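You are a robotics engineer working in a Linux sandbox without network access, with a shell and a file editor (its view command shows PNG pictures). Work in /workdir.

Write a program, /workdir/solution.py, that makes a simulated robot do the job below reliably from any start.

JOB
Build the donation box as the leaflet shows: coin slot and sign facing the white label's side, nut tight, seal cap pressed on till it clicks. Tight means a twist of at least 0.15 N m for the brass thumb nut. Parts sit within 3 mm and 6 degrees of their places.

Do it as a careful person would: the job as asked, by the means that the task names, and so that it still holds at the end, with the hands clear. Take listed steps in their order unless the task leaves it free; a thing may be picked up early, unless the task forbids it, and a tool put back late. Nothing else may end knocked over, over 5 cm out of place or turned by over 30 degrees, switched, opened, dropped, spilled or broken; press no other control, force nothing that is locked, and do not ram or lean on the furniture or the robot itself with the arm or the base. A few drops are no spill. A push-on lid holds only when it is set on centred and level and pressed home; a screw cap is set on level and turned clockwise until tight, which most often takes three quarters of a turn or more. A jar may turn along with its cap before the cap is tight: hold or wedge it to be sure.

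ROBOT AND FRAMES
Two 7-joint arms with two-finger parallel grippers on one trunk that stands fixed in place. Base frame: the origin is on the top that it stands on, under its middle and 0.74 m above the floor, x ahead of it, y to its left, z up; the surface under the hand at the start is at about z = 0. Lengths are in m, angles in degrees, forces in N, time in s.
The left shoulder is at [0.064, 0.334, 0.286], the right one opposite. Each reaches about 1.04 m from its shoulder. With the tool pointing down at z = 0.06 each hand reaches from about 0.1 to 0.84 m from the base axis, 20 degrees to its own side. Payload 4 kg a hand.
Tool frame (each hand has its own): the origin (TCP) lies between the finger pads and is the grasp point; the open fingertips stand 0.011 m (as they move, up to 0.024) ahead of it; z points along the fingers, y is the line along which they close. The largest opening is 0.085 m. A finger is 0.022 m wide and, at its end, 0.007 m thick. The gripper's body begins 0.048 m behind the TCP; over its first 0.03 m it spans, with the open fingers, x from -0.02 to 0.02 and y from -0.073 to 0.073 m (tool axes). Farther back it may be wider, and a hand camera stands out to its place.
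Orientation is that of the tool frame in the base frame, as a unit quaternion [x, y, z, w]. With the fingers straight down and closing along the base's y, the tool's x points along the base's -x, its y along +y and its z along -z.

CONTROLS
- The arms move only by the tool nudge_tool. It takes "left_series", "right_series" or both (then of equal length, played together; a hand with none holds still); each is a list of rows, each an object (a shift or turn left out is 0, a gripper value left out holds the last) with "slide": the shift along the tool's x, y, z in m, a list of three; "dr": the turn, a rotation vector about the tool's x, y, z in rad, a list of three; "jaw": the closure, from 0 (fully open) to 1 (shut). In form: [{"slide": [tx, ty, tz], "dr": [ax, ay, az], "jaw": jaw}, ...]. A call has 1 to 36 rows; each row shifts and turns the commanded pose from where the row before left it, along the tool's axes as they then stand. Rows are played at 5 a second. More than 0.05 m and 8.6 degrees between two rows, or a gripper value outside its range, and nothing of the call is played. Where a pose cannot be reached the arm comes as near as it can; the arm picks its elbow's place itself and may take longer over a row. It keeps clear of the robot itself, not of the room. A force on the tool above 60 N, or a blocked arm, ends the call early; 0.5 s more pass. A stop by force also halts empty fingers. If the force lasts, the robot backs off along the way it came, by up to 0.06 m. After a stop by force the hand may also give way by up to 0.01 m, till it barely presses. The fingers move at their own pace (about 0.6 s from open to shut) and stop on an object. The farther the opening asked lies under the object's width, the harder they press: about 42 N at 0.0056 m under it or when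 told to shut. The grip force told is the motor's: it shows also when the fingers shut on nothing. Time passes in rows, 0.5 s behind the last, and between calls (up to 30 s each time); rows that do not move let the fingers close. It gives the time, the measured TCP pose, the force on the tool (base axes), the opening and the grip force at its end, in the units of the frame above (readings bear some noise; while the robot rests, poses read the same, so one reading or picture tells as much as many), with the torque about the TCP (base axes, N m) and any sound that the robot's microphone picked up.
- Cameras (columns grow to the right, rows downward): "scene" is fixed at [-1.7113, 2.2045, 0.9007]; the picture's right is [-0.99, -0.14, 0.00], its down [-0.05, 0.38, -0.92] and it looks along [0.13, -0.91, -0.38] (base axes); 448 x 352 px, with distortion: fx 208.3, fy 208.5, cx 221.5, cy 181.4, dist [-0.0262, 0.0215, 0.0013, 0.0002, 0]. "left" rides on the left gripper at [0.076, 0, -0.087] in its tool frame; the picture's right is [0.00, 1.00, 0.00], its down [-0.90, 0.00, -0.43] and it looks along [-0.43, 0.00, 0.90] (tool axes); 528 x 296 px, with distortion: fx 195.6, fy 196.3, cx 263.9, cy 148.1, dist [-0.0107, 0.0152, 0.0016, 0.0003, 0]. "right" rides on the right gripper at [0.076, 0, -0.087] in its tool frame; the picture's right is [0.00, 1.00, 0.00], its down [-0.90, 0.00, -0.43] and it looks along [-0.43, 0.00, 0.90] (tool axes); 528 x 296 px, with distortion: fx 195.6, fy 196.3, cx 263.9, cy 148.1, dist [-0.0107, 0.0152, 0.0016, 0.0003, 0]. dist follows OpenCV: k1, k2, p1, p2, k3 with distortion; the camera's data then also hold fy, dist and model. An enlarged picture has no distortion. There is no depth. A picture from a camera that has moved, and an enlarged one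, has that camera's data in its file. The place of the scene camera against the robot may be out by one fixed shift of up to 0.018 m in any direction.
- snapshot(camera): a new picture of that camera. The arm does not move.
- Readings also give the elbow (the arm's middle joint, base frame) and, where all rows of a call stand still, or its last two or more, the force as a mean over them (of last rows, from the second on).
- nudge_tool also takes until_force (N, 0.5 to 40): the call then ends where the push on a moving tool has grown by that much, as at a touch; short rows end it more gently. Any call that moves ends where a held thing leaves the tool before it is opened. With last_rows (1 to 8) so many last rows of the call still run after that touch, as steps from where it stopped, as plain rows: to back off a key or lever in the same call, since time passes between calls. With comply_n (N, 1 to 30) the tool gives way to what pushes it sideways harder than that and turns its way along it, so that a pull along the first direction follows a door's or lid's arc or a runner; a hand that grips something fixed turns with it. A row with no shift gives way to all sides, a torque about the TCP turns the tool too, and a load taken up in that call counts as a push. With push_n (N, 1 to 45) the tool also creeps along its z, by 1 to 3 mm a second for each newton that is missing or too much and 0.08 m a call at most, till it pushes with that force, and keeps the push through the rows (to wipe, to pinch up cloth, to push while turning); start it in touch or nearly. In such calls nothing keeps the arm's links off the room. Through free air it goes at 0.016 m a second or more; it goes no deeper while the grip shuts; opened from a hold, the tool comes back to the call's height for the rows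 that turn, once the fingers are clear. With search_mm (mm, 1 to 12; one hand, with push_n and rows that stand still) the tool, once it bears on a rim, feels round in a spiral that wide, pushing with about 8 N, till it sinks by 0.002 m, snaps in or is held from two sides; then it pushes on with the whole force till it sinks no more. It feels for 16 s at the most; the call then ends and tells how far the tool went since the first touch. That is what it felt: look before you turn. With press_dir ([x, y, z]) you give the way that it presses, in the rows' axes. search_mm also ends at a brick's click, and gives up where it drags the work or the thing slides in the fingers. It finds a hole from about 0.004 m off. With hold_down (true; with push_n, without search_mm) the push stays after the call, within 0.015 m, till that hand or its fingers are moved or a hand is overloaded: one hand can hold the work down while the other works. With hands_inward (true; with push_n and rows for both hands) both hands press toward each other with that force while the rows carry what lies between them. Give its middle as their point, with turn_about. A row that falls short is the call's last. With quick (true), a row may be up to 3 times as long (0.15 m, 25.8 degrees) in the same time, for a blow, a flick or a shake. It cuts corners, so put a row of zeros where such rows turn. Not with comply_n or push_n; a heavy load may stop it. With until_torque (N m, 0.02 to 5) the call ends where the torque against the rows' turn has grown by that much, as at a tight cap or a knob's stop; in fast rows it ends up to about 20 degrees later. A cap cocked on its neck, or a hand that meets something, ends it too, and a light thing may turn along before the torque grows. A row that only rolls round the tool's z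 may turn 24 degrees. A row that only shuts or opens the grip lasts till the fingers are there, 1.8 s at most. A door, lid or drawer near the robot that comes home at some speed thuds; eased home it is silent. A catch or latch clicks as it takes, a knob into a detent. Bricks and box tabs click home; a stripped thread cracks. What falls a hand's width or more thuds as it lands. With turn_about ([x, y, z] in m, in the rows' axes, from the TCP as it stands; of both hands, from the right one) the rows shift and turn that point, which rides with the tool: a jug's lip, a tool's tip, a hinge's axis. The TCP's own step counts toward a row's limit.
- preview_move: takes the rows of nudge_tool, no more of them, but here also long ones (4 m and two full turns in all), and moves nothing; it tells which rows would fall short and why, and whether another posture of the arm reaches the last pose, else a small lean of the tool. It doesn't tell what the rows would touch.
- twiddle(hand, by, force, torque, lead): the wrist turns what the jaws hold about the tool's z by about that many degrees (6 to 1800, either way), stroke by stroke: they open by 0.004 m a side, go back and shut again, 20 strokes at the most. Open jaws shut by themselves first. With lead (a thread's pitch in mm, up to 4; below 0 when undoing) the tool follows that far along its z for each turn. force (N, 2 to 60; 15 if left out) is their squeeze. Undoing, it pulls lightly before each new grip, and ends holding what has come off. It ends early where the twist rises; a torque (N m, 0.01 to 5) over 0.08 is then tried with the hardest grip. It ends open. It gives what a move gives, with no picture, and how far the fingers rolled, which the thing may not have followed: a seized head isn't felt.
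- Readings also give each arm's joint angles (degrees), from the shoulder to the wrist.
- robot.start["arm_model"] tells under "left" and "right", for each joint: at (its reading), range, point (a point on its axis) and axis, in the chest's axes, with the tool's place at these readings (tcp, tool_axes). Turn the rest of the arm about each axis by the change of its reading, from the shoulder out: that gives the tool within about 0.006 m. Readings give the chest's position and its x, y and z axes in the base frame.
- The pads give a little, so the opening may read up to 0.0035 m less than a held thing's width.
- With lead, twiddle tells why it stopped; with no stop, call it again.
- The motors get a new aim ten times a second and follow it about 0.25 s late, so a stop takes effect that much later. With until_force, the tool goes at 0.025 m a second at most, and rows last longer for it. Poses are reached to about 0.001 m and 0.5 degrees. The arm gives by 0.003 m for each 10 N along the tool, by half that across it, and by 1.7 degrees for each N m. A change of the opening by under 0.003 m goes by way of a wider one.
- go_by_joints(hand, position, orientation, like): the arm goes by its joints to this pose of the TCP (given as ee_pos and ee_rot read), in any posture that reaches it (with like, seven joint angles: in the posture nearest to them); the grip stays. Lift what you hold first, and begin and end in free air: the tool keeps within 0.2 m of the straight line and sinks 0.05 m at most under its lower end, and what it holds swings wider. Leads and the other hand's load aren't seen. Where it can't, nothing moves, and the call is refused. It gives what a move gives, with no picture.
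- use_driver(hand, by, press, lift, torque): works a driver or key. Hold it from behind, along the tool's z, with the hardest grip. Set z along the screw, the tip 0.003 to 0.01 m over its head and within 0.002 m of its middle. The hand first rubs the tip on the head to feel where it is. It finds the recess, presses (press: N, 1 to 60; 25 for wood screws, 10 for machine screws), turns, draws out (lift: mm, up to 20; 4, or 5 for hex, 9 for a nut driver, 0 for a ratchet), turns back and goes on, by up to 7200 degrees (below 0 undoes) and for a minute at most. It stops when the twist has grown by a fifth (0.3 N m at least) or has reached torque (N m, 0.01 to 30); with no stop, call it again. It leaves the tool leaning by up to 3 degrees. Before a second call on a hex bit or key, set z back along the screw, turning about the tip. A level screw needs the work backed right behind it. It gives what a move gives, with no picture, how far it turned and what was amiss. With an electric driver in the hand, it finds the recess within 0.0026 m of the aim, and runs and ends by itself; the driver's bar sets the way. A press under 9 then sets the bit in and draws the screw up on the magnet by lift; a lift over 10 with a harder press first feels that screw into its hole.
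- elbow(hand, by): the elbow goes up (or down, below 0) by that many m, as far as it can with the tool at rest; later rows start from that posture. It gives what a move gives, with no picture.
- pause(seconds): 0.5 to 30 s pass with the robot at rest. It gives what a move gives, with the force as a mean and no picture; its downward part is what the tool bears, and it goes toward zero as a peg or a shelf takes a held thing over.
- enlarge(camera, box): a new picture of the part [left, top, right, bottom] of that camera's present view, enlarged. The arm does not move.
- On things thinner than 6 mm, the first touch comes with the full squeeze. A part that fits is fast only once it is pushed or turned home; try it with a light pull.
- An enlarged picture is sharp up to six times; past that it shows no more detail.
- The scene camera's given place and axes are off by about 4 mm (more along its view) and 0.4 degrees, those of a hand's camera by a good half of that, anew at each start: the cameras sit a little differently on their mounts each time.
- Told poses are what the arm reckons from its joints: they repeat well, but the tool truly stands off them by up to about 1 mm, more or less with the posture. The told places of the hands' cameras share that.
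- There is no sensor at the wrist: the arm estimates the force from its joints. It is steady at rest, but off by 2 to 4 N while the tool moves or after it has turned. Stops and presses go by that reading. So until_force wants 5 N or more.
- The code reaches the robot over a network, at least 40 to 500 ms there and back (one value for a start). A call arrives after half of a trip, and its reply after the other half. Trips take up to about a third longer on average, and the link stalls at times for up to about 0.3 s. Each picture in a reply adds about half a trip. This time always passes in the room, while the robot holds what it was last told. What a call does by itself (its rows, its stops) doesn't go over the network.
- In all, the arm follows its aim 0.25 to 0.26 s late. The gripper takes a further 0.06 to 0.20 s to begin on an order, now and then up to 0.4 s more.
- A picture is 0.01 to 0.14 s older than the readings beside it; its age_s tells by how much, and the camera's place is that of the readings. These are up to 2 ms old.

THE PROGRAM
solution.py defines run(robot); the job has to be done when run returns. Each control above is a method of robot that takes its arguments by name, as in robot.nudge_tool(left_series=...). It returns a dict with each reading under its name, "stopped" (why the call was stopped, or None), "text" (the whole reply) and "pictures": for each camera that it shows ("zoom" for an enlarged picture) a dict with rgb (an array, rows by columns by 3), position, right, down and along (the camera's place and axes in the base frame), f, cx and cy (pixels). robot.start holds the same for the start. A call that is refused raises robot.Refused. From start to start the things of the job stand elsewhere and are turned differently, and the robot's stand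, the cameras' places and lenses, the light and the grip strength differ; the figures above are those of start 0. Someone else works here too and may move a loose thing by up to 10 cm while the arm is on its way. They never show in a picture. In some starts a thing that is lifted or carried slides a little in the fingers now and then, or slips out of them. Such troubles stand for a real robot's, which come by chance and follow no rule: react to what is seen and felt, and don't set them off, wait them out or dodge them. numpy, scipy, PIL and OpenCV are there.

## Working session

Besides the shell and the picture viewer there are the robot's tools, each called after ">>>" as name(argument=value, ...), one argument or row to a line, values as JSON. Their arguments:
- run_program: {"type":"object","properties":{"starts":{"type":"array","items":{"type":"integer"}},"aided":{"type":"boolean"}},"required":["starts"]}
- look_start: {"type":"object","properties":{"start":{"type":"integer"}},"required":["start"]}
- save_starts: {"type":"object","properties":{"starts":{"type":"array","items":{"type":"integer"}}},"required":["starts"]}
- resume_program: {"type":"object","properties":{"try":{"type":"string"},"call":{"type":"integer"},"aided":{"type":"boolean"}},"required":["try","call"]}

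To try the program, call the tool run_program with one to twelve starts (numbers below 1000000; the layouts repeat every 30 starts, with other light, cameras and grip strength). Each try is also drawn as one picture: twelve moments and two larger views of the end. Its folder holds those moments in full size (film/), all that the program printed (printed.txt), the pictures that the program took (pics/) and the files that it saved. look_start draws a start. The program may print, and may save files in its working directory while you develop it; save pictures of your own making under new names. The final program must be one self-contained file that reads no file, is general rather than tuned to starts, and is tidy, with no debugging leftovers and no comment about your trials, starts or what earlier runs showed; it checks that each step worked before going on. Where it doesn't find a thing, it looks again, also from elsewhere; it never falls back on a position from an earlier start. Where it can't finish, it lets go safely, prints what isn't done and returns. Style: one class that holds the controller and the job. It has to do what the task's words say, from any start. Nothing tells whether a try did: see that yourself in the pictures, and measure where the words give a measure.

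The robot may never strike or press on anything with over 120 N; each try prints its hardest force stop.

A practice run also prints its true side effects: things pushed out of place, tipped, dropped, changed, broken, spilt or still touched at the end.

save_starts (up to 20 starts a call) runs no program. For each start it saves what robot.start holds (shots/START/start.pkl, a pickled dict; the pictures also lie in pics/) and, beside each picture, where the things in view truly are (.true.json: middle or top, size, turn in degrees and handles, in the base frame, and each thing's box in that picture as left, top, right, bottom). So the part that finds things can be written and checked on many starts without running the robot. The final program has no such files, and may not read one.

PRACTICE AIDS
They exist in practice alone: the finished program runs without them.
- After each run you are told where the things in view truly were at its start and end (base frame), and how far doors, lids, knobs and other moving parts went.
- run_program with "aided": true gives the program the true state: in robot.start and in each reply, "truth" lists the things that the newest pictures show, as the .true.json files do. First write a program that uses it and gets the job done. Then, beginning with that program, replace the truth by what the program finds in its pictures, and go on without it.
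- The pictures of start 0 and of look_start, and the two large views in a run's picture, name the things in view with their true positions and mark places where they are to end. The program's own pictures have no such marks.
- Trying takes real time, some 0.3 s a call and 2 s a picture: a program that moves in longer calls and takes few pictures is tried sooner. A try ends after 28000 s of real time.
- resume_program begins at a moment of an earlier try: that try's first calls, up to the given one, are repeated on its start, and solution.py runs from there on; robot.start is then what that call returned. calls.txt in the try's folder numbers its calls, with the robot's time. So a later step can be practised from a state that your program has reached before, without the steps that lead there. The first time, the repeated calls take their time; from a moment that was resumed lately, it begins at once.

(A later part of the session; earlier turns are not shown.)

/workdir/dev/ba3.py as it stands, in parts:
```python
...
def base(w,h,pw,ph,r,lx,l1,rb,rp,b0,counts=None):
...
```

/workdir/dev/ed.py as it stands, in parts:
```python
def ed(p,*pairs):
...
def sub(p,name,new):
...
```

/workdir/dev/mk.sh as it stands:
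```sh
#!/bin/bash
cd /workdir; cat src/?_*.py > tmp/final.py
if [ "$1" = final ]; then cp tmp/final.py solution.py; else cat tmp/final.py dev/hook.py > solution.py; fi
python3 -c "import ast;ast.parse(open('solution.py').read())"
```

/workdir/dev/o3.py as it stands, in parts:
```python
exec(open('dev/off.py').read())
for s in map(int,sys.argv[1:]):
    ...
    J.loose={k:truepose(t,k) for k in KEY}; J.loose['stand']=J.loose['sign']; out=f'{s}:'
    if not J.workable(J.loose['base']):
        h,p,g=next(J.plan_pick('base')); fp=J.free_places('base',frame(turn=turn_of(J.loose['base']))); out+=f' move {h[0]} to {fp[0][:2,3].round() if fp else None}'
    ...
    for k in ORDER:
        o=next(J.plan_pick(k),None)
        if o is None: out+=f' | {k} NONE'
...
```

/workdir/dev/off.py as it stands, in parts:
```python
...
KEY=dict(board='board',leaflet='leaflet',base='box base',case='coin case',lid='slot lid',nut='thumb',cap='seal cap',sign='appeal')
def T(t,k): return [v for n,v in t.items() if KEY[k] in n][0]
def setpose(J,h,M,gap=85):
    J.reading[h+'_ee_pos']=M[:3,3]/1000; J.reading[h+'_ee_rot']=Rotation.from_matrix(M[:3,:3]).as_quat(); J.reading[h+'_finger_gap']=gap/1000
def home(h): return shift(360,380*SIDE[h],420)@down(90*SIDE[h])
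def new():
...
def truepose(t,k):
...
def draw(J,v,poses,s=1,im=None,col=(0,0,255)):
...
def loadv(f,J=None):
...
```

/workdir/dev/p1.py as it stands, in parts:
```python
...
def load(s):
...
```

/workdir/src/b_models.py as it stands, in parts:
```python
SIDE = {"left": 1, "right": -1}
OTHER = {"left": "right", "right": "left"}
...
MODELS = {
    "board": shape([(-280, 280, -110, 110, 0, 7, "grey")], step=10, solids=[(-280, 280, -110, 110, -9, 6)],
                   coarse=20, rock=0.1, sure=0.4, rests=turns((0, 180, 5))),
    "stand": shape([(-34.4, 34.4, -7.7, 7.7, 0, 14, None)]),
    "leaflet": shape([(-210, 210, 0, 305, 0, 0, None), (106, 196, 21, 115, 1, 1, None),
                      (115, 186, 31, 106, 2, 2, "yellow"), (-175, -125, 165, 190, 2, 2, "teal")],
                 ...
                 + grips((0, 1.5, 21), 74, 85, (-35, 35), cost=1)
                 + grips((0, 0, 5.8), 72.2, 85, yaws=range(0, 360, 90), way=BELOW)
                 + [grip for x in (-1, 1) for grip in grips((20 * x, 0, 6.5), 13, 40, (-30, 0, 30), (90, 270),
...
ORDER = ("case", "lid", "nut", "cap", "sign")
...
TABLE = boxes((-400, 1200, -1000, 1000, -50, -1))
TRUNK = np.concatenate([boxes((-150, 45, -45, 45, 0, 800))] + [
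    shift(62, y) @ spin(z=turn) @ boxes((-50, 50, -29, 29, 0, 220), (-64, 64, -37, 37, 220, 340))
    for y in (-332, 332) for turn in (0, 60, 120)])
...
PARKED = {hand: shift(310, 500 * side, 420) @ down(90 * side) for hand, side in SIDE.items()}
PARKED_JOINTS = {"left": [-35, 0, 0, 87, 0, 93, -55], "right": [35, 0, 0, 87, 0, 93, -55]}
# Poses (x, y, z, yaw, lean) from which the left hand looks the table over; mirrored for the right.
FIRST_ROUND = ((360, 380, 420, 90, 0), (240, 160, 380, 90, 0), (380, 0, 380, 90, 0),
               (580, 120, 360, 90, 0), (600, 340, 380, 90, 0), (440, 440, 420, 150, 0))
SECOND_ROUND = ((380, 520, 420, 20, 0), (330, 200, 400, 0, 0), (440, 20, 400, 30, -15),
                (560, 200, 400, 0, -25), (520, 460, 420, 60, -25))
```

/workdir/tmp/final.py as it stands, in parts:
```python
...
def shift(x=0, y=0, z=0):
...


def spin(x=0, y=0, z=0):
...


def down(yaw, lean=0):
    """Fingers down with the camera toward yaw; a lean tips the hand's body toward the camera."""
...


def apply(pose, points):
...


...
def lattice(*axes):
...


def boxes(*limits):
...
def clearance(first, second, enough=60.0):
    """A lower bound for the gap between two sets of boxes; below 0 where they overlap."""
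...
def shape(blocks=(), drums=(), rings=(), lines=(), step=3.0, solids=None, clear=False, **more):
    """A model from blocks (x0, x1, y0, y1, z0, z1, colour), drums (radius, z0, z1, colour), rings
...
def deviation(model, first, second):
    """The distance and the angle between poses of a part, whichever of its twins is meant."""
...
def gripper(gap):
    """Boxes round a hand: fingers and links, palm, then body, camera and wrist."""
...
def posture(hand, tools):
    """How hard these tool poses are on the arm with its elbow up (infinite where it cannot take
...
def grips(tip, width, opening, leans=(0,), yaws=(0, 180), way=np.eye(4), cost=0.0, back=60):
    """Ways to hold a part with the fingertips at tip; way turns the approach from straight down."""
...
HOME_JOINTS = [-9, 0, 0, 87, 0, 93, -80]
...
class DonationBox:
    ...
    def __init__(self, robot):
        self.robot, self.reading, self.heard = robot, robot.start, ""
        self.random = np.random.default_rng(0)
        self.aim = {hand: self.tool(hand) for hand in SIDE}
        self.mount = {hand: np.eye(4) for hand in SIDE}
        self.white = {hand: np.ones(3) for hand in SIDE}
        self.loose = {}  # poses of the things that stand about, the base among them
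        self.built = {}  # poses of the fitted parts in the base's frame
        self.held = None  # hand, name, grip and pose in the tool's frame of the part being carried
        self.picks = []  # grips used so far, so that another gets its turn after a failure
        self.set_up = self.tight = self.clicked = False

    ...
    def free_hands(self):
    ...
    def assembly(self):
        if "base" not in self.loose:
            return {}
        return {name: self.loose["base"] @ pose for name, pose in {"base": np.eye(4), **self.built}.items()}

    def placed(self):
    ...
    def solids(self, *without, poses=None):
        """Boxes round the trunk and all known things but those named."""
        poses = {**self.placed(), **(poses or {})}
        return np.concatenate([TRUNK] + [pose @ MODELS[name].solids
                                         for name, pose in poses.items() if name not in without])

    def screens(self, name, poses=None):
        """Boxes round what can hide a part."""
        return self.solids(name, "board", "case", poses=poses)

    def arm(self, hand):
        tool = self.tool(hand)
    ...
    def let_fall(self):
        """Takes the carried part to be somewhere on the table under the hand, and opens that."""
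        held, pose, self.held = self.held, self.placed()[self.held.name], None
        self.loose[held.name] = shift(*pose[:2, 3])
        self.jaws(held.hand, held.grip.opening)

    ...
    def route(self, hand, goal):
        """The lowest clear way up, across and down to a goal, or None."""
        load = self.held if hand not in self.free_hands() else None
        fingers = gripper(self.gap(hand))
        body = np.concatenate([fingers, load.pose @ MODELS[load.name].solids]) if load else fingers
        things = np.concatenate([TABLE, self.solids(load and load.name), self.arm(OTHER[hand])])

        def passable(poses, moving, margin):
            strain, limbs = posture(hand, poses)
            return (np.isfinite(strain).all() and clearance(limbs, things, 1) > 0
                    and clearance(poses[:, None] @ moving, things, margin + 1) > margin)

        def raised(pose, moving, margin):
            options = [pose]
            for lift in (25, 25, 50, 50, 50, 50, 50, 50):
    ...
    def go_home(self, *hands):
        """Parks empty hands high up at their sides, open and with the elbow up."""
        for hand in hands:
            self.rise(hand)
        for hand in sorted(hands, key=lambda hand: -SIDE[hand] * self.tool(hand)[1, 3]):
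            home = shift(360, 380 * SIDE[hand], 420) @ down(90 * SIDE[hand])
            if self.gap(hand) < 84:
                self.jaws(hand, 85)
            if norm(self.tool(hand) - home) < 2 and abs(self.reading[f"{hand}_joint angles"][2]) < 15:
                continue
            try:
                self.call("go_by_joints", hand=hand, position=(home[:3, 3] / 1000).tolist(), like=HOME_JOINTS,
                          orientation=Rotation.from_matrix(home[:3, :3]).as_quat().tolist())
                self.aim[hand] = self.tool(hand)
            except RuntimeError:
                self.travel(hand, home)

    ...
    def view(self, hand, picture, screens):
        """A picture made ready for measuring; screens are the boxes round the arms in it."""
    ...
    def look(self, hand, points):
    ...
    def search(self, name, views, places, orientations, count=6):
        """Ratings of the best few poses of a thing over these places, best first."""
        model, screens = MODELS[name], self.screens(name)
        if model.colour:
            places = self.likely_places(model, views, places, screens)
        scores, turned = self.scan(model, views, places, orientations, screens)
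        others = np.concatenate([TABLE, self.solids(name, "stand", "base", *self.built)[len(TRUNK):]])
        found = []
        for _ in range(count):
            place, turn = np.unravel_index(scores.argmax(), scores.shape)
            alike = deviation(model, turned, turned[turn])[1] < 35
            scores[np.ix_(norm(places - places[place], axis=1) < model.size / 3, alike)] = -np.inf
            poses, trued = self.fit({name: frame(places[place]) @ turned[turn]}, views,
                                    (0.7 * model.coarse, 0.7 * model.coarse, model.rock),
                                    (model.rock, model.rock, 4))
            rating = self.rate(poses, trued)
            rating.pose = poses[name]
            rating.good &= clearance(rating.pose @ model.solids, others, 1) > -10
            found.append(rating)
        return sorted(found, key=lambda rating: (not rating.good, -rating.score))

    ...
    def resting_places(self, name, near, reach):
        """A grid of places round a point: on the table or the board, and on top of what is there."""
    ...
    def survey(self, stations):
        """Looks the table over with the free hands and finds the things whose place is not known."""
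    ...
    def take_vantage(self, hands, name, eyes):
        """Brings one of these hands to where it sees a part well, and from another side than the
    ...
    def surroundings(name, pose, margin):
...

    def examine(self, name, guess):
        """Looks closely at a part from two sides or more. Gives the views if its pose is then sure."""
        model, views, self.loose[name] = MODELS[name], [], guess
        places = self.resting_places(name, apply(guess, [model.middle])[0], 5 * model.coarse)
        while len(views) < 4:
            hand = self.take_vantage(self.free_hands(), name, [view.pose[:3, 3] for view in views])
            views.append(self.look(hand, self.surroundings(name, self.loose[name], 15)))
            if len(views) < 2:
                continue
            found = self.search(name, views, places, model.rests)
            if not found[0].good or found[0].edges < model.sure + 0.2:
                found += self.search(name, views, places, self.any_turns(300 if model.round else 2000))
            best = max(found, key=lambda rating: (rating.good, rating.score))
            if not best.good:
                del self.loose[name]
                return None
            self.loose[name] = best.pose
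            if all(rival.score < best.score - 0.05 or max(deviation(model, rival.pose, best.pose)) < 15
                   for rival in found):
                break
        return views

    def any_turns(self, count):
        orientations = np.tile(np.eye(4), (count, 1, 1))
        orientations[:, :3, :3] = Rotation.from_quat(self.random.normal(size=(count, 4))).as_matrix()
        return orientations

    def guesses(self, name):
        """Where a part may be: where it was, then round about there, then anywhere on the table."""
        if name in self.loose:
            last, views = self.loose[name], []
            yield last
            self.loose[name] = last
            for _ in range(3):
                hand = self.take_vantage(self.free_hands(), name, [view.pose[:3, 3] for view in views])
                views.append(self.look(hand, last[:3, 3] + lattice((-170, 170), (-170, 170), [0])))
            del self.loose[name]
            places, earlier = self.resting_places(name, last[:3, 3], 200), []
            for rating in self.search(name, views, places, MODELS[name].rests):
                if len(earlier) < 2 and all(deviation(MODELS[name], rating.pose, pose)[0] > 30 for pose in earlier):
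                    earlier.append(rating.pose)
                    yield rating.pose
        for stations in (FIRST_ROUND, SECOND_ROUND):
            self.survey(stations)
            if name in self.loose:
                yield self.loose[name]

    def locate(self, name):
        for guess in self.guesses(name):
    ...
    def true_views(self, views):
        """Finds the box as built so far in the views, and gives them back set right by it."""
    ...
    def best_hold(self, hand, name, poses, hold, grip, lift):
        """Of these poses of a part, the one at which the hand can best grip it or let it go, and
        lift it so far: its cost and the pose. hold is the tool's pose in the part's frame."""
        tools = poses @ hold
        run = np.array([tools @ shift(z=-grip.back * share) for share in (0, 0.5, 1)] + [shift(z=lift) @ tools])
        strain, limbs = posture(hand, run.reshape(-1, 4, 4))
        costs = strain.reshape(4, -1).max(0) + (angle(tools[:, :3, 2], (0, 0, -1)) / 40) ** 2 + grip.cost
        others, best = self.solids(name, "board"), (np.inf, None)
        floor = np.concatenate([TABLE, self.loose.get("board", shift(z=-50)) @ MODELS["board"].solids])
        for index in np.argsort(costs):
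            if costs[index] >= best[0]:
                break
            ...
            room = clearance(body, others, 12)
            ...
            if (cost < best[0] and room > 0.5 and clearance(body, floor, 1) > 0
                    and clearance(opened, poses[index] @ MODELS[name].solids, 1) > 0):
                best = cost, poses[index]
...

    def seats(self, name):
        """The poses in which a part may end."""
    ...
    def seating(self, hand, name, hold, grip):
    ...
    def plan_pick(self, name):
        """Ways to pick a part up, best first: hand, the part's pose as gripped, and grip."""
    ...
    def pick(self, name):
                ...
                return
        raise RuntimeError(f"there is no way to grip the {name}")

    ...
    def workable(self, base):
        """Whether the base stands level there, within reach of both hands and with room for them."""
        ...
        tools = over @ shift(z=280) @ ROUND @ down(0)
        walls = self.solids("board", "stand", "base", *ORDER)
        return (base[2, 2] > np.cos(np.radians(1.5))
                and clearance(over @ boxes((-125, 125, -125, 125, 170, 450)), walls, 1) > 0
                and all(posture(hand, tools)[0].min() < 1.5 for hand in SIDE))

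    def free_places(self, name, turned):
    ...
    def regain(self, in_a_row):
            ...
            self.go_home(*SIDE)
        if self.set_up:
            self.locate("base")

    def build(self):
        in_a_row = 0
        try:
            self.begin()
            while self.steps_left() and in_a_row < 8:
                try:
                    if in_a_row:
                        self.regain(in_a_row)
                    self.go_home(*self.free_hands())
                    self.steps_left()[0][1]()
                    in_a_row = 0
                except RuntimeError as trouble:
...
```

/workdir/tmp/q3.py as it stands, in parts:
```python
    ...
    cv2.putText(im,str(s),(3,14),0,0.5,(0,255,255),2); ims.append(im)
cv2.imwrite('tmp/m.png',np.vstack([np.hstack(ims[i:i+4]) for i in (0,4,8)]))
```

```bash
cd /workdir; python3 - <<'E'
exec(open('dev/ed.py').read())
ed('b','PARKED_JOINTS = {"left": [-35, 0, 0, 87, 0, 93, -55], "right": [35, 0, 0, 87, 0, 93, -55]}','PARKED_JOINTS = [-34, 0, 0, 87, 0, 93, -56]')
ed('c',
'''            home = shift(360, 380 * SIDE[hand], 420) @ down(90 * SIDE[hand])
''','''            home = PARKED[hand]
''','like=HOME_JOINTS','like=PARKED_JOINTS',
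'''        self.built = {}  # poses''','''        self.astray = {}  # where parts that fell or were moved have last been
        self.built = {}  # poses''',
'''        if "base" not in self.loose:
            return {}
        return {name: self.loose["base"] @ pose for name, pose in {"base": np.eye(4), **self.built}.items()}
''','''        if "base" not in self.loose:
            return {}
        return {"base": self.loose["base"], **{name: self.loose["base"] @ pose for name, pose in self.built.items()}}
''',
'''        """Boxes round the trunk and all known things but those named."""
        poses = {**self.placed(), **(poses or {})}
        return np.concatenate([TRUNK] + [pose @ MODELS[name].solids
                                         for name, pose in poses.items() if name not in without])
''','''        """Boxes round the trunk and all known things but those named."""
        poses = {**self.placed(), **(poses or {})}
        return np.concatenate([TRUNK[:0] if "trunk" in without else TRUNK] + [
            pose @ MODELS[name].solids for name, pose in poses.items() if name not in without])

    def bulk(self, name):
        """Boxes round a part in its own frame; with the base comes what is built on it."""
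        fitted = [pose @ MODELS[part].solids for part, pose in self.built.items() if name == "base"]
        return np.concatenate([MODELS[name].solids] + fitted)
''',
'''        self.loose[held.name] = shift(*pose[:2, 3])
''','''        self.astray[held.name] = shift(*pose[:2, 3])
''',
'''load.pose @ MODELS[load.name].solids])''','''load.pose @ self.bulk(load.name)])''',
'''        things = np.concatenate([TABLE, self.solids(load and load.name), self.arm(OTHER[hand])])
''','''        things = np.concatenate([TABLE, self.solids(load and load.name, "trunk"), self.arm(OTHER[hand])])
''',
'''            return (np.isfinite(strain).all() and clearance(limbs, things, 1) > 0
                    and clearance(poses[:, None] @ moving, things, margin + 1) > margin)
''','''            moving = poses[:, None] @ moving
            return (np.isfinite(strain).all() and clearance(moving, things, margin + 1) > margin
                    and clearance(limbs, things, 1) > 0 and clearance(TRUNK, limbs, 1) > 0
                    and clearance(TRUNK, moving, 1) > min(margin, 0))
''')
ed('d','''self.solids(name, "stand", "base", *self.built)[len(TRUNK):]])''','''self.solids(name, "trunk", "stand", "base", *self.built)])''')
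ed('f','''        walls = self.solids("board", "stand", "base", *ORDER)
        return (base[2, 2] > np.cos(np.radians(1.5))
''','''        walls = self.solids("board", "stand", "base", *ORDER)
        parts = [self.loose[name] @ MODELS[name].solids for name in ORDER if name in self.loose]
        return (base[2, 2] > np.cos(np.radians(1.5))
                and all(clearance(part, base @ boxes((-86, 86, -86, 86, 0, 180)), 1) > 0 for part in parts)
''',
'''clearance(opened, poses[index] @ MODELS[name].solids, 1) > 0''','''clearance(opened, poses[index] @ self.bulk(name), 1) > 0''',
'''others, best = self.solids(name, "board"), (np.inf, None)''','''others, best = self.solids(name, "board", *(self.built if name == "base" else ())), (np.inf, None)''')
ed('dev/off.py',"def home(h): return shift(360,380*SIDE[h],420)@down(90*SIDE[h])","def home(h): return PARKED[h]")
E
(python3 dev/o3.py $(seq 0 14) > tmp/o3a.txt 2>&1 & python3 dev/o3.py $(seq 15 29) > tmp/o3b.txt 2>&1; wait); cat tmp/o3a.txt tmp/o3b.txt | grep -i "NO\|move\|Error\|line"
```

```text
1: move l to [ 315. -120.] | case l1 30 c1.0/2.1 r30/22 | lid l1 0 c0.6/0.9 r28/18 | nut r0 0 c0.1/0.5 r24/22 | cap r0 0 c0.0/1.3 r24/21 | sign r0 0 c0.4/0.2 r13/32 1s
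2: move l to [380.  -0.] | case r0 30 c0.6/2.2 r24/21 | lid l0 0 c0.0/1.2 r17/31 | nut l0 0 c0.1/0.6 r18/19 | cap l0 0 c0.7/1.3 r22/19 | sign r1 0 c0.1/0.2 r18/21 2s
4: move l to [350.  30.] | case r0 30 c0.6/2.1 r32/22 | lid r1 0 c1.3/0.8 r16/33 | nut r0 0 c0.0/0.6 r26/18 | cap l0 0 c0.6/1.3 r37/19 | sign r1 0 c0.1/0.3 r27/21 1s
7: move l to [ 320. -118.] | case l1 30 c1.0/2.1 r30/22 | lid l1 0 c7.0/0.9 rNO/NO | nut r0 0 c0.0/0.5 r24/19 | cap l0 0 c0.0/1.4 r29/18 | sign r0 0 c0.4/0.2 r13/33 1s
8: move r to [330.   5.] | case r0 30 c0.7/2.2 r31/21 | lid l0 0 c0.1/0.8 r23/22 | nut r0 0 c0.0/0.5 r21/18 | cap l1 0 c1.0/2.3 r25/19 | sign r1 0 c0.3/0.2 r27/23 1s
9: move r to [380.  -5.] | case l1 30 c0.9/2.2 r30/20 | lid r1 0 c1.8/0.8 r25/25 | nut r0 0 c0.1/0.6 r26/19 | cap l0 0 c0.0/1.3 r25/16 | sign r1 0 c0.2/0.3 r27/23 1s
11: move l to [480.  30.] | case r1 30 c0.6/2.1 r21/22 | lid l3 20 c2.7/3.0 r41/35 | nut l9 20 c0.4/inf r21/28 meet[ 380. -120.  250.] 64 | cap r0 0 c0.0/1.5 r17/19 | sign l0 0 c0.3/0.3 r38/30 4s
12: move l to [480. -30.] | case l1 30 c0.6/2.1 r21/24 | lid r1 0 c0.0/0.9 r20/19 | nut l3 20 c0.9/1.3 r21/20 | cap l2 25 c1.0/2.4 r23/19 | sign r1 0 c0.0/0.3 r18/21 1s
14: move l to [ 335. -135.] | case l0 30 c0.8/2.1 r19/22 | lid l0 0 c0.2/0.9 r27/21 | nut r10 0 c0.0/inf r25/28 meet[380. 120. 170.] 80 | cap r2 2 c0.6/2.6 r33/28 | sign r1 0 c0.2/0.3 r27/25 4s
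15: move l to [480.  15.] | case l1 30 c0.6/2.1 r17/20 | lid r1 0 c0.0/1.0 r27/21 | nut r0 0 c0.1/0.7 r20/21 | cap l0 0 c0.1/1.4 r26/20 | sign r1 0 c0.0/0.4 r18/21 2s
17: move r to [ 330. -120.] | case l1 30 c1.0/2.1 r30/22 | lid r7 35 c2.7/2.9 r32/38 | nut r0 0 c0.0/0.5 r26/20 | cap l1 0 c1.0/2.4 r24/19 | sign r1 0 c0.4/0.2 r27/21 1s
19: move l to [ 330. -120.] | case l1 30 c1.0/2.1 r30/22 | lid l0 0 c0.6/1.6 r27/20 | nut r9 20 c0.3/inf r31/30 meet[460. 120. 250.] 68 | cap r0 0 c0.0/1.3 r26/18 | sign r0 0 c0.4/0.2 r13/32 4s
20: move l to [328.  36.] | case r0 30 c1.0/2.2 r41/24 | lid l0 0 c0.1/0.8 r22/21 | nut r0 0 c0.1/0.6 r24/20 | cap r0 0 c0.0/1.3 r26/17 | sign r1 0 c0.1/0.3 r27/20 1s
24: | case l1 30 c0.9/2.3 r30/23 | lid l1 0 c0.8/0.8 r42/19 | nut r0 0 c0.0/0.5 r26/17 | cap NONE | sign r0 0 c0.2/0.2 r14/30 2s
26: move l to [ 353. -105.] | case l0 30 c0.8/2.1 r19/28 | lid l0 0 c0.3/0.9 r26/17 | nut r0 0 c0.0/0.5 r26/19 | cap r1 0 c1.0/2.3 r23/20 | sign r0 0 c0.2/0.2 r13/23 1s
27: move l to [395.  30.] | case l0 30 c0.6/2.2 r19/23 | lid r1 0 c1.2/0.9 r20/18 | nut l0 0 c0.1/0.6 r18/18 | cap r0 0 c0.3/1.4 r27/22 | sign l1 0 c0.1/0.3 r20/21 2s
28: move r to [335.  40.] | case l1 30 c1.1/2.3 r42/25 | lid l1 0 c0.2/1.2 r28/29 | nut r10 0 c0.0/inf r25/44 meet[460. 120. 170.] 81 | cap r1 0 c1.0/2.3 r21/17 | sign r1 0 c0.2/0.3 r27/23 3s
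29: move r to [ 311. -156.] | case l1 30 c0.6/2.1 r25/22 | lid l1 0 c0.1/1.1 r32/30 | nut r0 0 c0.0/0.5 r18/20 | cap r0 0 c0.1/1.3 r15/23 | sign l1 0 c0.1/0.9 r22/23 1s
```

```bash
cd /workdir; python3 - <<'E'
exec(open('dev/ed.py').read())
ed('f','for name in ORDER if name in self.loose]\n        return (base','for name in ("nut", "cap") if name in self.loose]\n        return (base')
ed('dev/o3.py',"o=next(J.plan_pick(k),None)","o=next((o for o in J.plan_pick(k) if (setpose(J,o[0],home(o[0]),o[2].opening),J.aim.update({h:home(h) for h in SIDE}),J.route(o[0],o[1]@o[2].pose@shift(z=-o[2].back)))[2] is not None),None)")
E
python3 dev/o3.py 7 17 11
cat > tmp/q1.py <<'E'
exec(open('dev/off.py').read())
t=pickle.load(open(f'data/s24.pkl','rb'))[1]; J=new()
J.loose={k:truepose(t,k) for k in KEY}; J.loose['stand']=J.loose['sign']
J.loose['base']=shift(350,-70,7)
for k in ORDER[:3]: J.loose.pop(k); J.built[k]=inv(J.loose['base'])@J.seats(k)[0]@shift(z=-7*(k=='nut'))
m=MODELS['cap']; pose=J.loose['cap']; print(pose); pose = pose @ spin(z=np.degrees(np.arctan2(pose[2, 1], pose[2, 0])))
for g in m.grips:
  print(g.pose[:3,2],[(round(J.best_hold(h,'cap',pose@m.twins,g.pose,g,50)[0],1), round(J.seating(h,'cap',g.pose,g)[0],1)) for h in SIDE])
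  for p in pose@m.twins[[0,6]]:
    tool=p@g.pose; G=tool@gripper(g.opening)
    if tool[2,2]<-.4: print('    ',tool[:3,2],[posture(h,tool[None])[0] for h in SIDE],clearance(G,TABLE),clearance(G,J.solids('cap')),clearance(G,p@m.solids))
E
python3 tmp/q1.py
```

```text
7: move l to [ 320. -118.] | case l1 30 c1.0/2.1 r30/22 | lid l0 0 c7.0/2.0 r30/NO | nut r0 0 c0.0/0.5 r24/19 | cap l0 0 c0.0/1.4 r29/18 | sign r0 0 c0.4/0.2 r13/33 2s
17: move r to [ 330. -120.] | case l1 30 c1.0/2.1 r30/22 | lid r7 35 c2.7/2.9 r32/38 | nut r0 0 c0.0/0.5 r26/20 | cap l1 0 c1.0/2.4 r24/19 | sign r1 0 c0.4/0.2 r27/21 2s
11: move l to [480.  30.] | case r1 30 c0.6/2.1 r21/22 | lid l3 20 c2.7/3.0 r41/35 | nut l9 20 c0.4/inf r21/28 meet[ 380. -120.  250.] 64 | cap r0 0 c0.0/1.5 r17/19 | sign l0 0 c0.3/0.3 r38/30 3s
[[  0.14   0.    -0.99 211.91]
 [ -0.99   0.    -0.14 134.25]
 [  0.     1.     0.     9.  ]
 [  0.     0.     0.     1.  ]]
[ 0. -0. -1.] [(inf, np.float64(1.4)), (inf, np.float64(1.3))]
[ 0. -0. -1.] [(inf, np.float64(2.4)), (inf, np.float64(2.3))]
[ 0.42 -0.   -0.91] [(inf, np.float64(2.4)), (inf, np.float64(2.5))]
     [ 0.9   0.13 -0.42] [array([0.33]), array([0.23])] -34.816750425277945 -5.52841306927742 9.0
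[-0.42 -0.   -0.91] [(inf, np.float64(2.5)), (inf, np.float64(2.5))]
     [ 0.9   0.13 -0.42] [array([inf]), array([2.34])] 0.5530531908975647 -5.528413069277278 8.999999999999979
[ 0.82 -0.   -0.57] [(inf, np.float64(5.0)), (inf, np.float64(5.2))]
     [ 0.57  0.08 -0.82] [array([inf]), array([0.06])] 4.703291377552766 9.195060965152933 8.99999999999999
[ 0.71 -0.   -0.71] [(inf, np.float64(3.9)), (inf, np.float64(4.1))]
     [ 0.7   0.1  -0.71] [array([2.55]), array([0.1])] 3.0959477197584704 2.8303801342902233 8.99999999999999
[-0.71 -0.   -0.71] [(inf, np.float64(3.7)), (inf, np.float64(3.8))]
     [ 0.7   0.1  -0.71] [array([inf]), array([0.61])] 3.0959477197584704 2.8303801342903228 9.0
[-0.82 -0.   -0.57] [(inf, np.float64(4.6)), (inf, np.float64(4.7))]
     [ 0.57  0.08 -0.82] [array([inf]), array([0.37])] 4.703291377552766 9.195060965153047 8.999999999999982
[ 0.94 -0.   -0.34] [(inf, np.float64(6.5)), (inf, np.float64(7.0))]
     [ 0.34  0.05 -0.94] [array([inf]), array([0.06])] 3.399422334729003 11.03983509108511 8.999999999999975
[ 1. -0. -0.] [(np.float64(4.3), inf), (np.float64(1.2), np.float64(13.9))]
     [-0.  0. -1.] [array([3.29]), array([0.22])] 7.236195629949535 9.964220790734956 8.999999999999996
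[0. 0. 1.] [(inf, inf), (inf, inf)]
```

```bash
cd /workdir; python3 - <<'E'
exec(open('dev/ed.py').read())
ed('dev/o3.py',"if not J.workable(J.loose['base']):","if not J.workable(J.loose['base']) or T(t,'base')['tilt']>1:")
ed('b','''                 + grips((0, 0, 5.8), 72.2''','''                 + [grip for lean, z in ((-35, 21), (-20, 18.4), (20, 18.4), (35, 21)) for side in (1, -1)
                    for grip in grips((0, 32 - lean / 8, z), 66.6, 82, (side * lean,), (side * 90,), cost=1.5)]
                 + grips((0, 0, 5.8), 72.2''')
sub('e','examine','''
    def examine(self, name, guess):
        """Looks closely at a part from two sides or more. Gives the views if its pose is then sure."""
        model, views, self.loose[name] = MODELS[name], [], guess
        places = self.resting_places(name, apply(guess, [model.middle])[0], 5 * model.coarse)
        while len(views) < 5:
            views.append(self.next_view(name, views, self.surroundings(name, self.loose[name], 15)))
            if len(views) < 2:
                continue
            found = self.search(name, views, places, model.rests)
            if not found[0].good or found[0].edges < model.sure + 0.15:
                found += self.search(name, views, places, self.any_turns(300 if model.round else 2000))
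            best = max(found, key=lambda rating: (rating.good, rating.score))
            if not best.good:
                del self.loose[name]
                return None
            self.loose[name] = best.pose
            rivals = [rating.score for rating in found if max(deviation(model, rating.pose, best.pose)) > 15]
            if max(rivals, default=0) < best.score - 0.04 and (not model.mark or best.marks > 0.15):
                break
        return views

    def next_view(self, name, views, points):
        hand = self.take_vantage(self.free_hands(), name, [view.pose[:3, 3] for view in views])
        return self.look(hand, points)
''')
sub('e','guesses','''
    def guesses(self, name):
        """Where a part may be: where it was, then round about there, then anywhere on the table."""
        if name in self.loose:
            self.astray[name] = self.loose[name]
            yield self.loose[name]
        if name in self.astray:
            model, last, views, tried = MODELS[name], self.astray[name][:3, 3], [], []
            self.loose[name] = self.astray[name]
            for _ in range(3):
                views.append(self.next_view(name, views, last + lattice((-170, 170), (-170, 170), [0])))
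            del self.loose[name]
            for rating in self.search(name, views, self.resting_places(name, last, 200), model.rests):
                if len(tried) < 2 and all(deviation(model, rating.pose, pose)[0] > 30 for pose in tried):
                    tried.append(rating.pose)
                    yield rating.pose
        for stations in (FIRST_ROUND, SECOND_ROUND):
            self.survey(stations)
            if name in self.loose:
                yield self.loose[name]
''')
ed('f','''        if self.set_up:
            self.locate("base")
''','''        if self.set_up:
            self.check_box()

    def check_box(self):
        """Makes sure that the box stands where it stood, or else finds it again."""
        views = []
        for _ in range(2):
            views.append(self.next_view("base", views, self.surroundings("base", self.loose["base"], 15)))
        try:
            self.true_views(views)
        except RuntimeError:
            self.locate("base")
            self.set_up = self.workable(self.loose["base"])
''','''        raise RuntimeError(f"there is no way to grip the {name}")''','''        self.set_up = False
        raise RuntimeError(f"there is no way to grip the {name}")''')
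E
python3 dev/o3.py 7 17 11 24 0; dev/mk.sh
```

```text
7: move l to [ 320. -118.] | case l1 30 c1.0/2.1 r30/22 | lid l15 20 c1.8/2.7 r29/22 | nut r0 0 c0.0/0.5 r24/19 | cap l0 0 c0.0/1.4 r29/18 | sign r0 0 c0.4/0.2 r13/33 1s
17: move r to [ 330. -120.] | case l1 30 c1.0/2.1 r30/22 | lid r7 35 c2.7/2.9 r32/38 | nut r0 0 c0.0/0.5 r26/20 | cap l1 0 c1.0/2.4 r24/19 | sign r1 0 c0.4/0.2 r27/21 2s
11: move l to [480.  30.] | case r1 30 c0.6/2.1 r21/22 | lid l12 20 c1.8/3.1 r29/35 | nut l9 20 c0.4/inf r21/28 meet[ 380. -120.  250.] 64 | cap r0 0 c0.0/1.5 r17/19 | sign l0 0 c0.3/0.3 r38/30 3s
24: move l to [335. -70.] | case r1 30 c0.7/2.3 r33/32 | lid l0 0 c0.3/1.2 r26/22 | nut r0 0 c0.0/0.5 r27/17 | cap r9 0 c1.2/13.7 r39/28 | sign r0 0 c0.2/0.2 r14/30 2s
0: move l to [ 335. -135.] | case l0 30 c0.8/2.1 r19/22 | lid r0 0 c0.0/0.8 r15/18 | nut r0 0 c0.0/0.5 r27/20 | cap r0 0 c0.0/1.3 r25/19 | sign r0 0 c0.2/0.2 r13/27 2s
```

>>> run_program(
  starts=[18,22],
  aided=true,
)

```text
start 18: the program ran to its end; ended at 580 s after 280 calls; force stops 0; side effects: none; picture: runs/026_start18/film.png
truly, at the start (base frame, m): donation box base middle [0.3, -0.09, 0.096], turned -90.0 degrees; clear coin case middle [0.355, 0.042, 0.062], turned -84.0 degrees; coin slot lid middle [0.201, -0.267, 0.017], turned -3.0 degrees; appeal sign middle [0.385, -0.29, 0.055], turned -90.0 degrees; donation box leaflet middle [0.619, 0.132, 0.133], turned -89.0 degrees; grey work board middle [0.335, -0.09, 0.011], turned -90.0 degrees
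truly, at the end (base frame, m): donation box base middle [0.3, -0.09, 0.096], turned -90.0 degrees; clear coin case middle [0.3, -0.09, 0.086], turned -90.0 degrees; coin slot lid middle [0.382, 0.089, 0.02], turned -90.0 degrees; appeal sign middle [0.385, -0.29, 0.055], turned -90.0 degrees; brass thumb nut middle [0.246, 0.169, 0.02], turned -148.0 degrees; red seal cap middle [0.171, 0.162, 0.009], turned 14.0 degrees
Trying again: the box is not where it was.
Trying again: no camera can get a view of the base.
Trying again: no camera can get a view of the base.
Stopping: the base is nowhere to be seen.
Not done: the lid is not fitted; the nut is not fitted; the nut is not tight; the cap is not fitted; the sign is not fitted.

start 22: the program ran to its end; ended at 416 s after 185 calls; force stops 1, the hardest at 60 N; side effects: box lid is still touched; picture: runs/026_start22/film.png
truly, at the start (base frame, m): donation box base middle [0.3, -0.04, 0.096], turned -90.0 degrees; clear coin case middle [0.355, 0.092, 0.062], turned -84.0 degrees; coin slot lid middle [0.203, -0.213, 0.018], turned -100.0 degrees; appeal sign middle [0.385, -0.24, 0.055], turned -90.0 degrees; donation box leaflet middle [0.592, 0.237, 0.133], turned -80.0 degrees; grey work board middle [0.335, -0.04, 0.011], turned -90.0 degrees; sponge middle [0.81, -0.1, 0.076]; battery middle [0.888, -0.05, 0.085], turned -137.0 degrees; battery middle [0.888, -0.09, 0.085], turned -113.0 degrees
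truly, at the end (base frame, m): donation box base middle [0.3, -0.04, 0.096], turned -90.0 degrees; clear coin case middle [0.3, -0.04, 0.086], turned -90.0 degrees; coin slot lid middle [0.311, -0.042, 0.191], turned -90.0 degrees; appeal sign middle [0.385, -0.24, 0.055], turned -90.0 degrees; brass thumb nut middle [0.174, 0.122, 0.013], turned -147.0 degrees; red seal cap middle [0.199, 0.036, 0.009], turned 26.0 degrees; grey work board middle [0.335, -0.04, 0.011], turned -90.0 degrees; donation box leaflet middle [0.592, 0.237, 0.133], turned -80.0 degrees
Trying again: the box is not where it was.
Stopping: the base is nowhere to be seen.
While clearing the hands: the left hand was held up on its way.
Not done: the lid is not fitted; the nut is not fitted; the nut is not tight; the cap is not fitted; the sign is not fitted.
```

```bash
cd /workdir; sed -n '/> place_base/,$p' runs/026_start22/log.txt | grep -v "go_by" | cut -c1-210 | sed 's/ j \[[^]]*\]//' | head -130
```

```text
  71.8 #44  > place_base
  71.8 #44   > locate base
  71.8 #44    > examine base
 109.8 #46      . nudge r 36  [204.3, -137.0, 373.2] F [1.0, -2.0, 2.0]
 112.3 #47      . nudge r 9  [182.0, -61.9, 363.4] F [3.0, -4.0, 0.0]
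 112.3 #47     vantage right [91.0, -115.0, 411.0]
 121.0 #50      . nudge r 36  [341.8, -50.0, 344.8] F [-0.0, 2.0, 7.0]
 122.8 #51      . nudge r 6  [360.1, -49.8, 343.3] F [-3.0, 1.0, 6.0]
 122.8 #51     vantage right [407.0, -130.0, 412.0]
 122.8 #52     search base 2 36 e0.71 c0.97 m0.38 s2.0 =1.31 at[300.0, -41.0, 96.0] t0.4 ERR[-0.2, -0.6, -0.1] y-0.2 t0.4 | 1.17(90) 1.17(90) 1.17(180) 0.74(131) 0.73(42) 2s
 126.2 #53  . nudge r 2  [360.3, -49.5, 384.1] F [-1.0, 2.0, 6.0]
 129.3 #54  > add case
 129.3 #54   > locate case
 129.3 #54    > examine case
 133.2 #56      . nudge l 14  [376.2, 132.8, 342.3] F [2.0, -2.0, 2.0]
 133.2 #56     vantage left [422.0, 213.0, 412.0]
 142.0 #59      . nudge l 36  [250.6, 17.5, 356.3] F [2.0, 1.0, 1.0]
 143.1 #60      . nudge l 2  [250.3, 17.6, 356.3] F [0.0, 1.0, 0.0]
 143.1 #60     vantage left [148.0, 18.0, 410.0]
 143.1 #61     search case 2 30 e0.61 c0.70 m0.00 s2.0 =0.96 at[356.0, 92.0, 60.0] t0.1 ERR[0.7, 0.1, -1.9] y-0.1 t0.1 | 0.65(89) 0.65(89) 0.65(49) 0.64(86) 0.61(90) 1s
 143.1 #61   > pick case
 145.7 #62    . nudge l 1  [250.1, 17.6, 384.8] F [0.0, 1.0, 0.0]
 155.3 #64     . jaw r 30.2
 162.4 #66     . nudge r 31  [401.5, 54.9, 166.3] F [-1.0, 1.0, 4.0]
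 162.4 #66    approach right True lean 30.0 grip [-12.0, -39.0, 108.0] [0.5, -0.0, -0.87]
 162.4 #66    > close_in right case
 162.4 #67     rate case e0.51 c0.70 m0.00 s0.9 =0.86 at[356.0, 90.0, 61.0] t0.1 ERR[0.8, -1.6, -1.0] y0.0 t0.1
 163.6 #68     . nudge r 1  [397.9, 57.6, 157.1] F [-1.0, 1.0, 5.0]
 166.2 #69     . nudge r 5 {'until_force': 8} [395.2, 81.8, 113.5] F [-0.0, -3.0, 1.0]
 167.5 #70     . jaw r 2.9
 168.7 #71    . nudge r 3  [396.0, 82.1, 134.7] F [-2.0, -2.0, -3.0]
 168.7 #71   > insert
 173.8 #73    . nudge r 21  [339.1, -52.1, 317.9] F [-1.0, -2.0, 0.0]
 177.8 #75     . nudge l 15  [336.8, 61.0, 404.9] F [-1.0, -2.0, 2.0]
 177.8 #75    vantage left [337.0, 176.0, 410.0]
 177.8 #75    > line_up 180
 177.8 #77     rate base e0.74 c0.92 m0.00 s0.9 =1.21 at[300.0, -41.0, 95.0] t0.1 ERR[-0.4, -0.8, -1.0] y0.1 t0.1
 177.8 #77      rate case e0.56 c0.70 m0.00 s1.7 =0.91 at[300.0, -39.0, 265.0] t0.4 ERR[0.2, -1.2, -1.0] y0.1 t0.4
 177.8 #77     in hand [1.1, -0.4, 0.5] [-0.0, 0.0, 0.1]
 179.5 #78     . nudge r 1  [338.8, -54.0, 316.0] F [-0.0, -2.0, -0.0]
 186.4 #79     . nudge r 16 {'until_force': 8} [338.4, -55.0, 161.1] F [0.0, 2.0, -1.0]
 186.4 #79    height 24.8
 186.4 #79    > line_up 24
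 186.4 #81     rate base e0.63 c0.72 m0.00 s1.0 =0.99 at[300.0, -42.0, 95.0] t0.2 ERR[-0.0, -1.7, -0.7] y0.3 t0.2
 186.4 #81      rate case e0.55 c0.70 m0.00 s1.2 =0.90 at[300.0, -42.0, 108.0] t0.5 ERR[0.8, -1.4, -0.7] y0.2 t0.5
 186.4 #81     in hand [0.4, -0.8, 0.2] [-0.1, 0.2, 0.2]
 188.0 #82     . nudge r 1  [338.3, -55.9, 161.1] F [0.0, 3.0, -3.0]
 188.9 #83     . nudge r 1  [338.9, -54.6, 160.5] F [-0.0, 2.0, -2.0]
 190.8 #84     . nudge r 3 {'until_force': 8} [338.9, -54.3, 137.6] F [1.0, -1.0, 2.0] stopped in row 3 (right hand): the force on the tool changed by as much as was asked; th
 190.8 #84    height 0.7
 190.8 #84   > release
 192.0 #85    . jaw r 29.9
 193.7 #86    . nudge r 5  [338.4, -84.8, 189.6] F [1.0, -0.0, -0.0]
 193.7 #88   > accept case
 193.7 #88    rate base e0.67 c0.77 m0.00 s1.2 =1.05 at[299.0, -41.0, 95.0] t0.2 ERR[-0.9, -0.8, -1.4] y0.1 t0.2
 193.7 #88    rate case e0.62 c0.70 m0.00 s1.2 =0.97 at[300.0, -42.0, 85.0] t0.2 ERR[0.4, -1.9, -0.8] y0.3 t0.2
 193.7 #88    rate case e0.62 c0.70 m0.00 s1.2 =0.97 at[300.0, -42.0, 85.0] t0.1 ERR[0.4, -1.9, -0.7] y0.4 t0.1
 196.3 #89  . nudge r 5  [338.3, -84.8, 385.3] F [-0.0, -2.0, -2.0]
 197.6 #90  . jaw r 85.0
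 208.7 #92  > add lid
 208.7 #92   > locate lid
 208.7 #92    > examine lid
 212.4 #94      . nudge r 12  [265.2, -227.4, 335.5] F [1.0, -1.0, 2.0]
 212.4 #94     vantage right [309.0, -304.0, 410.0]
 221.0 #97      . nudge r 36  [94.9, -137.7, 350.7] F [5.0, -2.0, -4.0]
 221.9 #98      . nudge r 1  [94.8, -137.4, 351.1] F [5.0, -2.0, -4.0]
 221.9 #98     vantage right [-4.0, -137.0, 411.0]
 221.9 #99     search lid 2 72 e0.73 c0.98 m0.47 s2.0 =1.36 at[203.0, -214.0, 18.0] t5.9 ERR[-0.2, -1.2, 0.3] y-0.5 t-0.1 | 0.98(179) 0.98(179) 0.97(179) 0.95(180) 0.68(90) 2s
 221.9 #99   > pick lid
 225.2 #100   . nudge r 1  [94.7, -137.1, 384.8] F [2.0, -4.0, -4.0]
 234.7 #102    . jaw l 85.0
 241.8 #104    . nudge l 29  [195.1, -212.6, 90.2] F [2.0, -2.0, -1.0]
 241.8 #104   approach left True lean 6.0 grip [0.0, 2.0, 30.0] [0.0, -0.0, -1.0]
 241.8 #104   > close_in left lid
 241.8 #105    rate lid e0.68 c0.98 m0.43 s1.0 =1.30 at[203.0, -211.0, 18.0] t6.1 ERR[0.3, 2.0, 0.3] y-0.4 t0.1
 243.0 #106    . nudge l 1  [197.0, -209.7, 84.5] F [1.0, -0.0, -1.0]
 243.8 #107    . nudge l 1  [198.0, -210.3, 85.5] F [1.0, 0.0, -2.0]
 246.5 #108    . nudge l 5 {'until_force': 8} [203.9, -210.7, 35.3] F [0.0, -2.0, 2.0]
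 248.2 #109    . jaw l 74.5
 249.5 #110   . nudge l 3  [203.5, -211.3, 55.4] F [-0.0, -1.0, -1.0]
 249.5 #110  > insert
 254.5 #112   . nudge l 21  [300.5, -39.9, 237.1] F [1.0, -1.0, 1.0]
 258.1 #114    . nudge r 12  [351.3, -221.0, 408.2] F [0.0, -1.0, 0.0]
 258.1 #114   vantage right [351.0, -336.0, 411.0]
 258.1 #114   > line_up 76
 258.1 #116    rate base+case e0.50 c0.30 m0.00 s1.0 =0.65 BAD at[299.0, -38.0, 95.0] t0.2 ERR[-1.3, 2.0, -1.0] y0.4 t0.2
 258.1 #116    !! line_up the box is not where it was
 258.1 #116 > regain 1
 265.3 #119   . nudge r 12  [351.8, -224.9, 379.8] F [1.0, -2.0, 2.0]
 265.3 #119  vantage right [352.0, -336.0, 410.0]
 273.9 #122   . nudge r 36  [120.0, -195.6, 358.8] F [3.0, -2.0, -0.0]
 275.3 #123   . nudge r 4  [106.3, -194.1, 357.3] F [6.0, -1.0, -3.0]
 275.3 #123  vantage right [18.0, -142.0, 410.0]
 275.3 #124  rate base+case e0.53 c0.50 m0.42 s1.9 =0.90 BAD at[300.0, -40.0, 95.0] t0.4 ERR[0.1, -0.0, -0.7] y-0.2 t0.4
 275.3 #124  > locate base
 275.3 #124   > examine base
 278.8 #126     . nudge r 10  [127.7, -142.9, 376.3] F [2.0, -2.0, -6.0]
 278.8 #126    vantage right [17.0, -142.0, 410.0]
 287.7 #129     . nudge r 36  [351.8, -225.5, 408.6] F [-1.0, 0.0, -0.0]
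 290.6 #130     . nudge r 11  [404.4, -243.7, 365.8] F [-1.0, -2.0, -2.0]
 290.6 #130    vantage right [351.0, -336.0, 410.0]
 290.6 #131    search base 2 36 e0.21 c0.30 m0.41 s1.8 =0.48 BAD at[255.0, -78.0, 95.0] t0.7 ERR[-44.8, -38.2, -0.8] y113.1 t0.7 | 0.45(64) 0.43(113) 0.37(38) 0.36(164) 0.34(107) 2s
 290.6 #131    search base 2 2000 e0.28 c0.34 m0.39 s1.8 =0.56 BAD at[255.0, -76.0, 64.0] t137.6 ERR[-44.8, -35.8, -32.3] y-10.9 t137.6 | 0.54(150) 0.48(176) 0.48(147) 0.46(158) 0.41(162) 4s
 304.9 #133    . nudge r 36  [180.5, -162.3, 415.3] F [6.0, -0.0, -3.0]
 307.9 #134    . nudge r 11  [128.1, -143.3, 376.5] F [5.0, -2.0, -3.0]
 307.9 #134   vantage right [18.0, -143.0, 410.0]
 316.9 #137    . nudge r 36  [352.6, -225.3, 408.2] F [-2.0, 1.0, 2.0]
 319.8 #138    . nudge r 11  [404.5, -244.3, 365.0] F [2.0, -2.0, -1.0]
 319.8 #138   vantage right [351.0, -337.0, 409.0]
 328.3 #141    . nudge r 36  [532.1, -61.6, 297.4] F [0.0, -3.0, -1.0]
 329.4 #142    . nudge r 2  [531.9, -62.0, 297.3] F [0.0, -2.0, -1.0]
 329.4 #142   vantage right [520.0, -42.0, 410.0]
 329.4 #143   search base 3 36 e0.27 c0.33 m0.32 s2.9 =0.53 BAD at[301.0, -85.0, 98.0] t0.3 ERR[1.2, -45.2, 1.7] y0.3 t0.3 | 0.50(90) 0.46(61) 0.43(141) 0.42(180) 0.39(88) 2s
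 329.4 #143   > examine base
 334.1 #145     . nudge r 7  [460.0, -117.0, 301.3] F [2.0, -1.0, 0.0]
 334.1 #145    vantage right [442.0, -86.0, 411.0]
 339.0 #148     . nudge r 11  [231.0, -225.9, 296.3] F [-1.0, -1.0, 3.0]
 339.0 #148    vantage right [231.0, -207.0, 410.0]
 339.0 #149    search base 2 36 e0.41 c0.35 m0.00 s1.6 =0.59 BAD at[262.0, -44.0, 94.0] t2.4 ERR[-38.0, -3.7, -1.9] y-90.2 t2.4 | 0.57(89) 0.56(90) 0.48(161) 0.47(90) 0.42(139) 1s
 339.0 #149    search base 2 2000 e0.33 c0.45 m0.24 s1.8 =0.62 BAD at[306.0, -97.0, 107.0] t40.9 ERR[5.5, -57.0, 11.4] y-87.2 t40.9 | 0.54(109) 0.49(93) 0.42(172) 0.40(84) 0.39(179) 6s
 339.0 #149   > examine base
 348.9 #151     . nudge r 7  [327.0, -226.3, 296.0] F [-0.0, -2.0, 1.0]
 348.9 #151    vantage right [327.0, -211.0, 410.0]
 352.1 #154     . nudge r 9  [492.3, -133.2, 311.5] F [1.0, 1.0, 1.0]
 352.1 #154    vantage right [493.0, -74.0, 410.0]
 352.1 #155    search base 2 36 e0.25 c0.33 m0.34 s2.0 =0.52 BAD at[347.0, -41.0, 98.0] t3.8 ERR[47.3, -1.5, 1.7] y-179.4 t3.8 | 0.46(30) 0.46(75) 0.41(66) 0.38(60) 0.33(127) 1s
 352.1 #155    search base 2 2000 e0.34 c0.39 m0.30 s2.0 =0.63 BAD at[324.0, -90.0, 120.0] t36.8 ERR[24.1, -49.8, 24.1] y-78.9 t36.8 | 0.53(107) 0.49(174) 0.44(92) 0.43(175) 0.39(103) 7s
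 352.1 #155   > survey
 361.5 #156    . nudge r 2  [492.6, -134.1, 383.7] F [-0.0, 1.0, -0.0]
 370.4 #159    . nudge r 8  [359.2, -379.6, 420.4] F [3.0, -2.0, -1.0]
```

```bash
cd /workdir; sed -n '/> finish/,$p' runs/026_start22/log.txt | cut -c1-260 | sed 's/ j \[[^]]*\]//' | head -12; cat > dev/show.py <<'E'
exec(open('dev/off.py').read())
# show.py run nums... : pictures with the believed poses drawn in
run=glob.glob(f'runs/{sys.argv[1]}*')[0]; ims=[]; plain='-p' in sys.argv
for n in [a for a in sys.argv[2:] if a!='-p']:
    J,v,d=loadv(f'{run}/v{int(n):03d}.pkl'); s=640/v.rgb.shape[1]
    poses={k:p for k,p in d['placed'].items() if k in ORDER+('base',)}
    im=draw(J,v,poses,s) if poses and not plain else cv2.resize(v.rgb.clip(0,255).astype(np.uint8)[...,::-1],None,fx=s,fy=s,interpolation=cv2.INTER_CUBIC)
    cv2.putText(im,n+d['hand'][0],(3,14),0,0.5,(0,255,255),2); ims.append(cv2.resize(im,(640,360)))
if len(ims)%2 and len(ims)>1: ims.append(ims[0]*0)
cv2.imwrite('tmp/m.png',np.vstack([np.hstack(ims[i:i+2]) for i in range(0,len(ims),2)]))
E
python3 dev/show.py 026_start22 115 116 121 124 -p; grep -n "no camera" -B4 runs/026_start18/log.txt | cut -c1-200 | head -20
```

```text
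 411.6 #183 > finish
 411.6 #183  > put_down
 416.1 #185   . nudge l 12  [312.1, -40.5, 206.0] F [-1.0, -1.0, 3.0] stops so far: 1, the hardest at 60 N stopped in row 6 (left hand): the force on the tool passed its limit at 60 N (the readings are from after the stop); the c
 416.1 #185   !! put_down the left hand was held up on its way
TRUE donation box base [0.3, -0.04, 0.096] -90.0 0 [0.007, 0.185]
TRUE clear coin case [0.3, -0.04, 0.086] -90.0 0 [0.031, 0.141]
TRUE coin slot lid [0.311, -0.042, 0.191] -90.0 1 [0.178, 0.205]
TRUE appeal sign [0.385, -0.24, 0.055] -90.0 0 [0.007, 0.103]
TRUE brass thumb nut [0.174, 0.122, 0.013] -147.0 0 [0.0, 0.026]
TRUE red seal cap [0.199, 0.036, 0.009] 26.0 0 [0.0, 0.018]
157- 301.0 #149     . nudge r 5  [506.3, -159.2, 299.7] F [1.0, 2.0, 0.0] j [-32, 35, -65, 85, 10, 67, 61]
158- 301.0 #149    vantage right [507.0, -125.0, 410.0]
159- 301.0 #150    search base 2 36 e0.30 c0.57 m0.36 s1.8 =0.69 BAD at[330.0, -96.0, 99.0] t4.9 ERR[30.2, -5.6, 3.4] y179.7 t4.9 | 0.56(90) 0.53(88) 0.51(51) 0.48(64) 0.44(50) 1s
160- 301.0 #150    search base 2 2000 e0.54 c0.56 m0.00 s1.4 =0.82 at[251.0, -85.0, 55.0] t100.3 ERR[-49.3, 4.9, -41.3] y-7.2 t100.3 | 0.75(113) 0.64(121) 0.62(180) 0.61(80) 0.58(159) 6s
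161: 301.0 #150     !! take_vantage no camera can get a view of the base
162- 301.0 #150 > regain 2
163- 312.6 #151  . nudge r 3  [506.2, -159.8, 384.3] F [1.0, 2.0, 2.0] j [-31, 32, -67, 72, 8, 81, 60]
164- 319.2 #152  . go_by r 0  [309.6, -500.0, 419.7] F [3.0, 1.0, 0.0] j [-45, -1, -11, 87, 0, 94, -55]
165: 319.2 #152   !! take_vantage no camera can get a view of the baseTraceback (most recent call last):
  File "/workdir/dev/show.py", line 5, in <module>
    J,v,d=loadv(f'{run}/v{int(n):03d}.pkl'); s=640/v.rgb.shape[1]
          ~~~~~^^^^^^^^^^^^^^^^^^^^^^^^^^^^
  File "<string>", line 30, in loadv
FileNotFoundError: [Errno 2] No such file or directory: 'runs/026_start22/v121.pkl'
```

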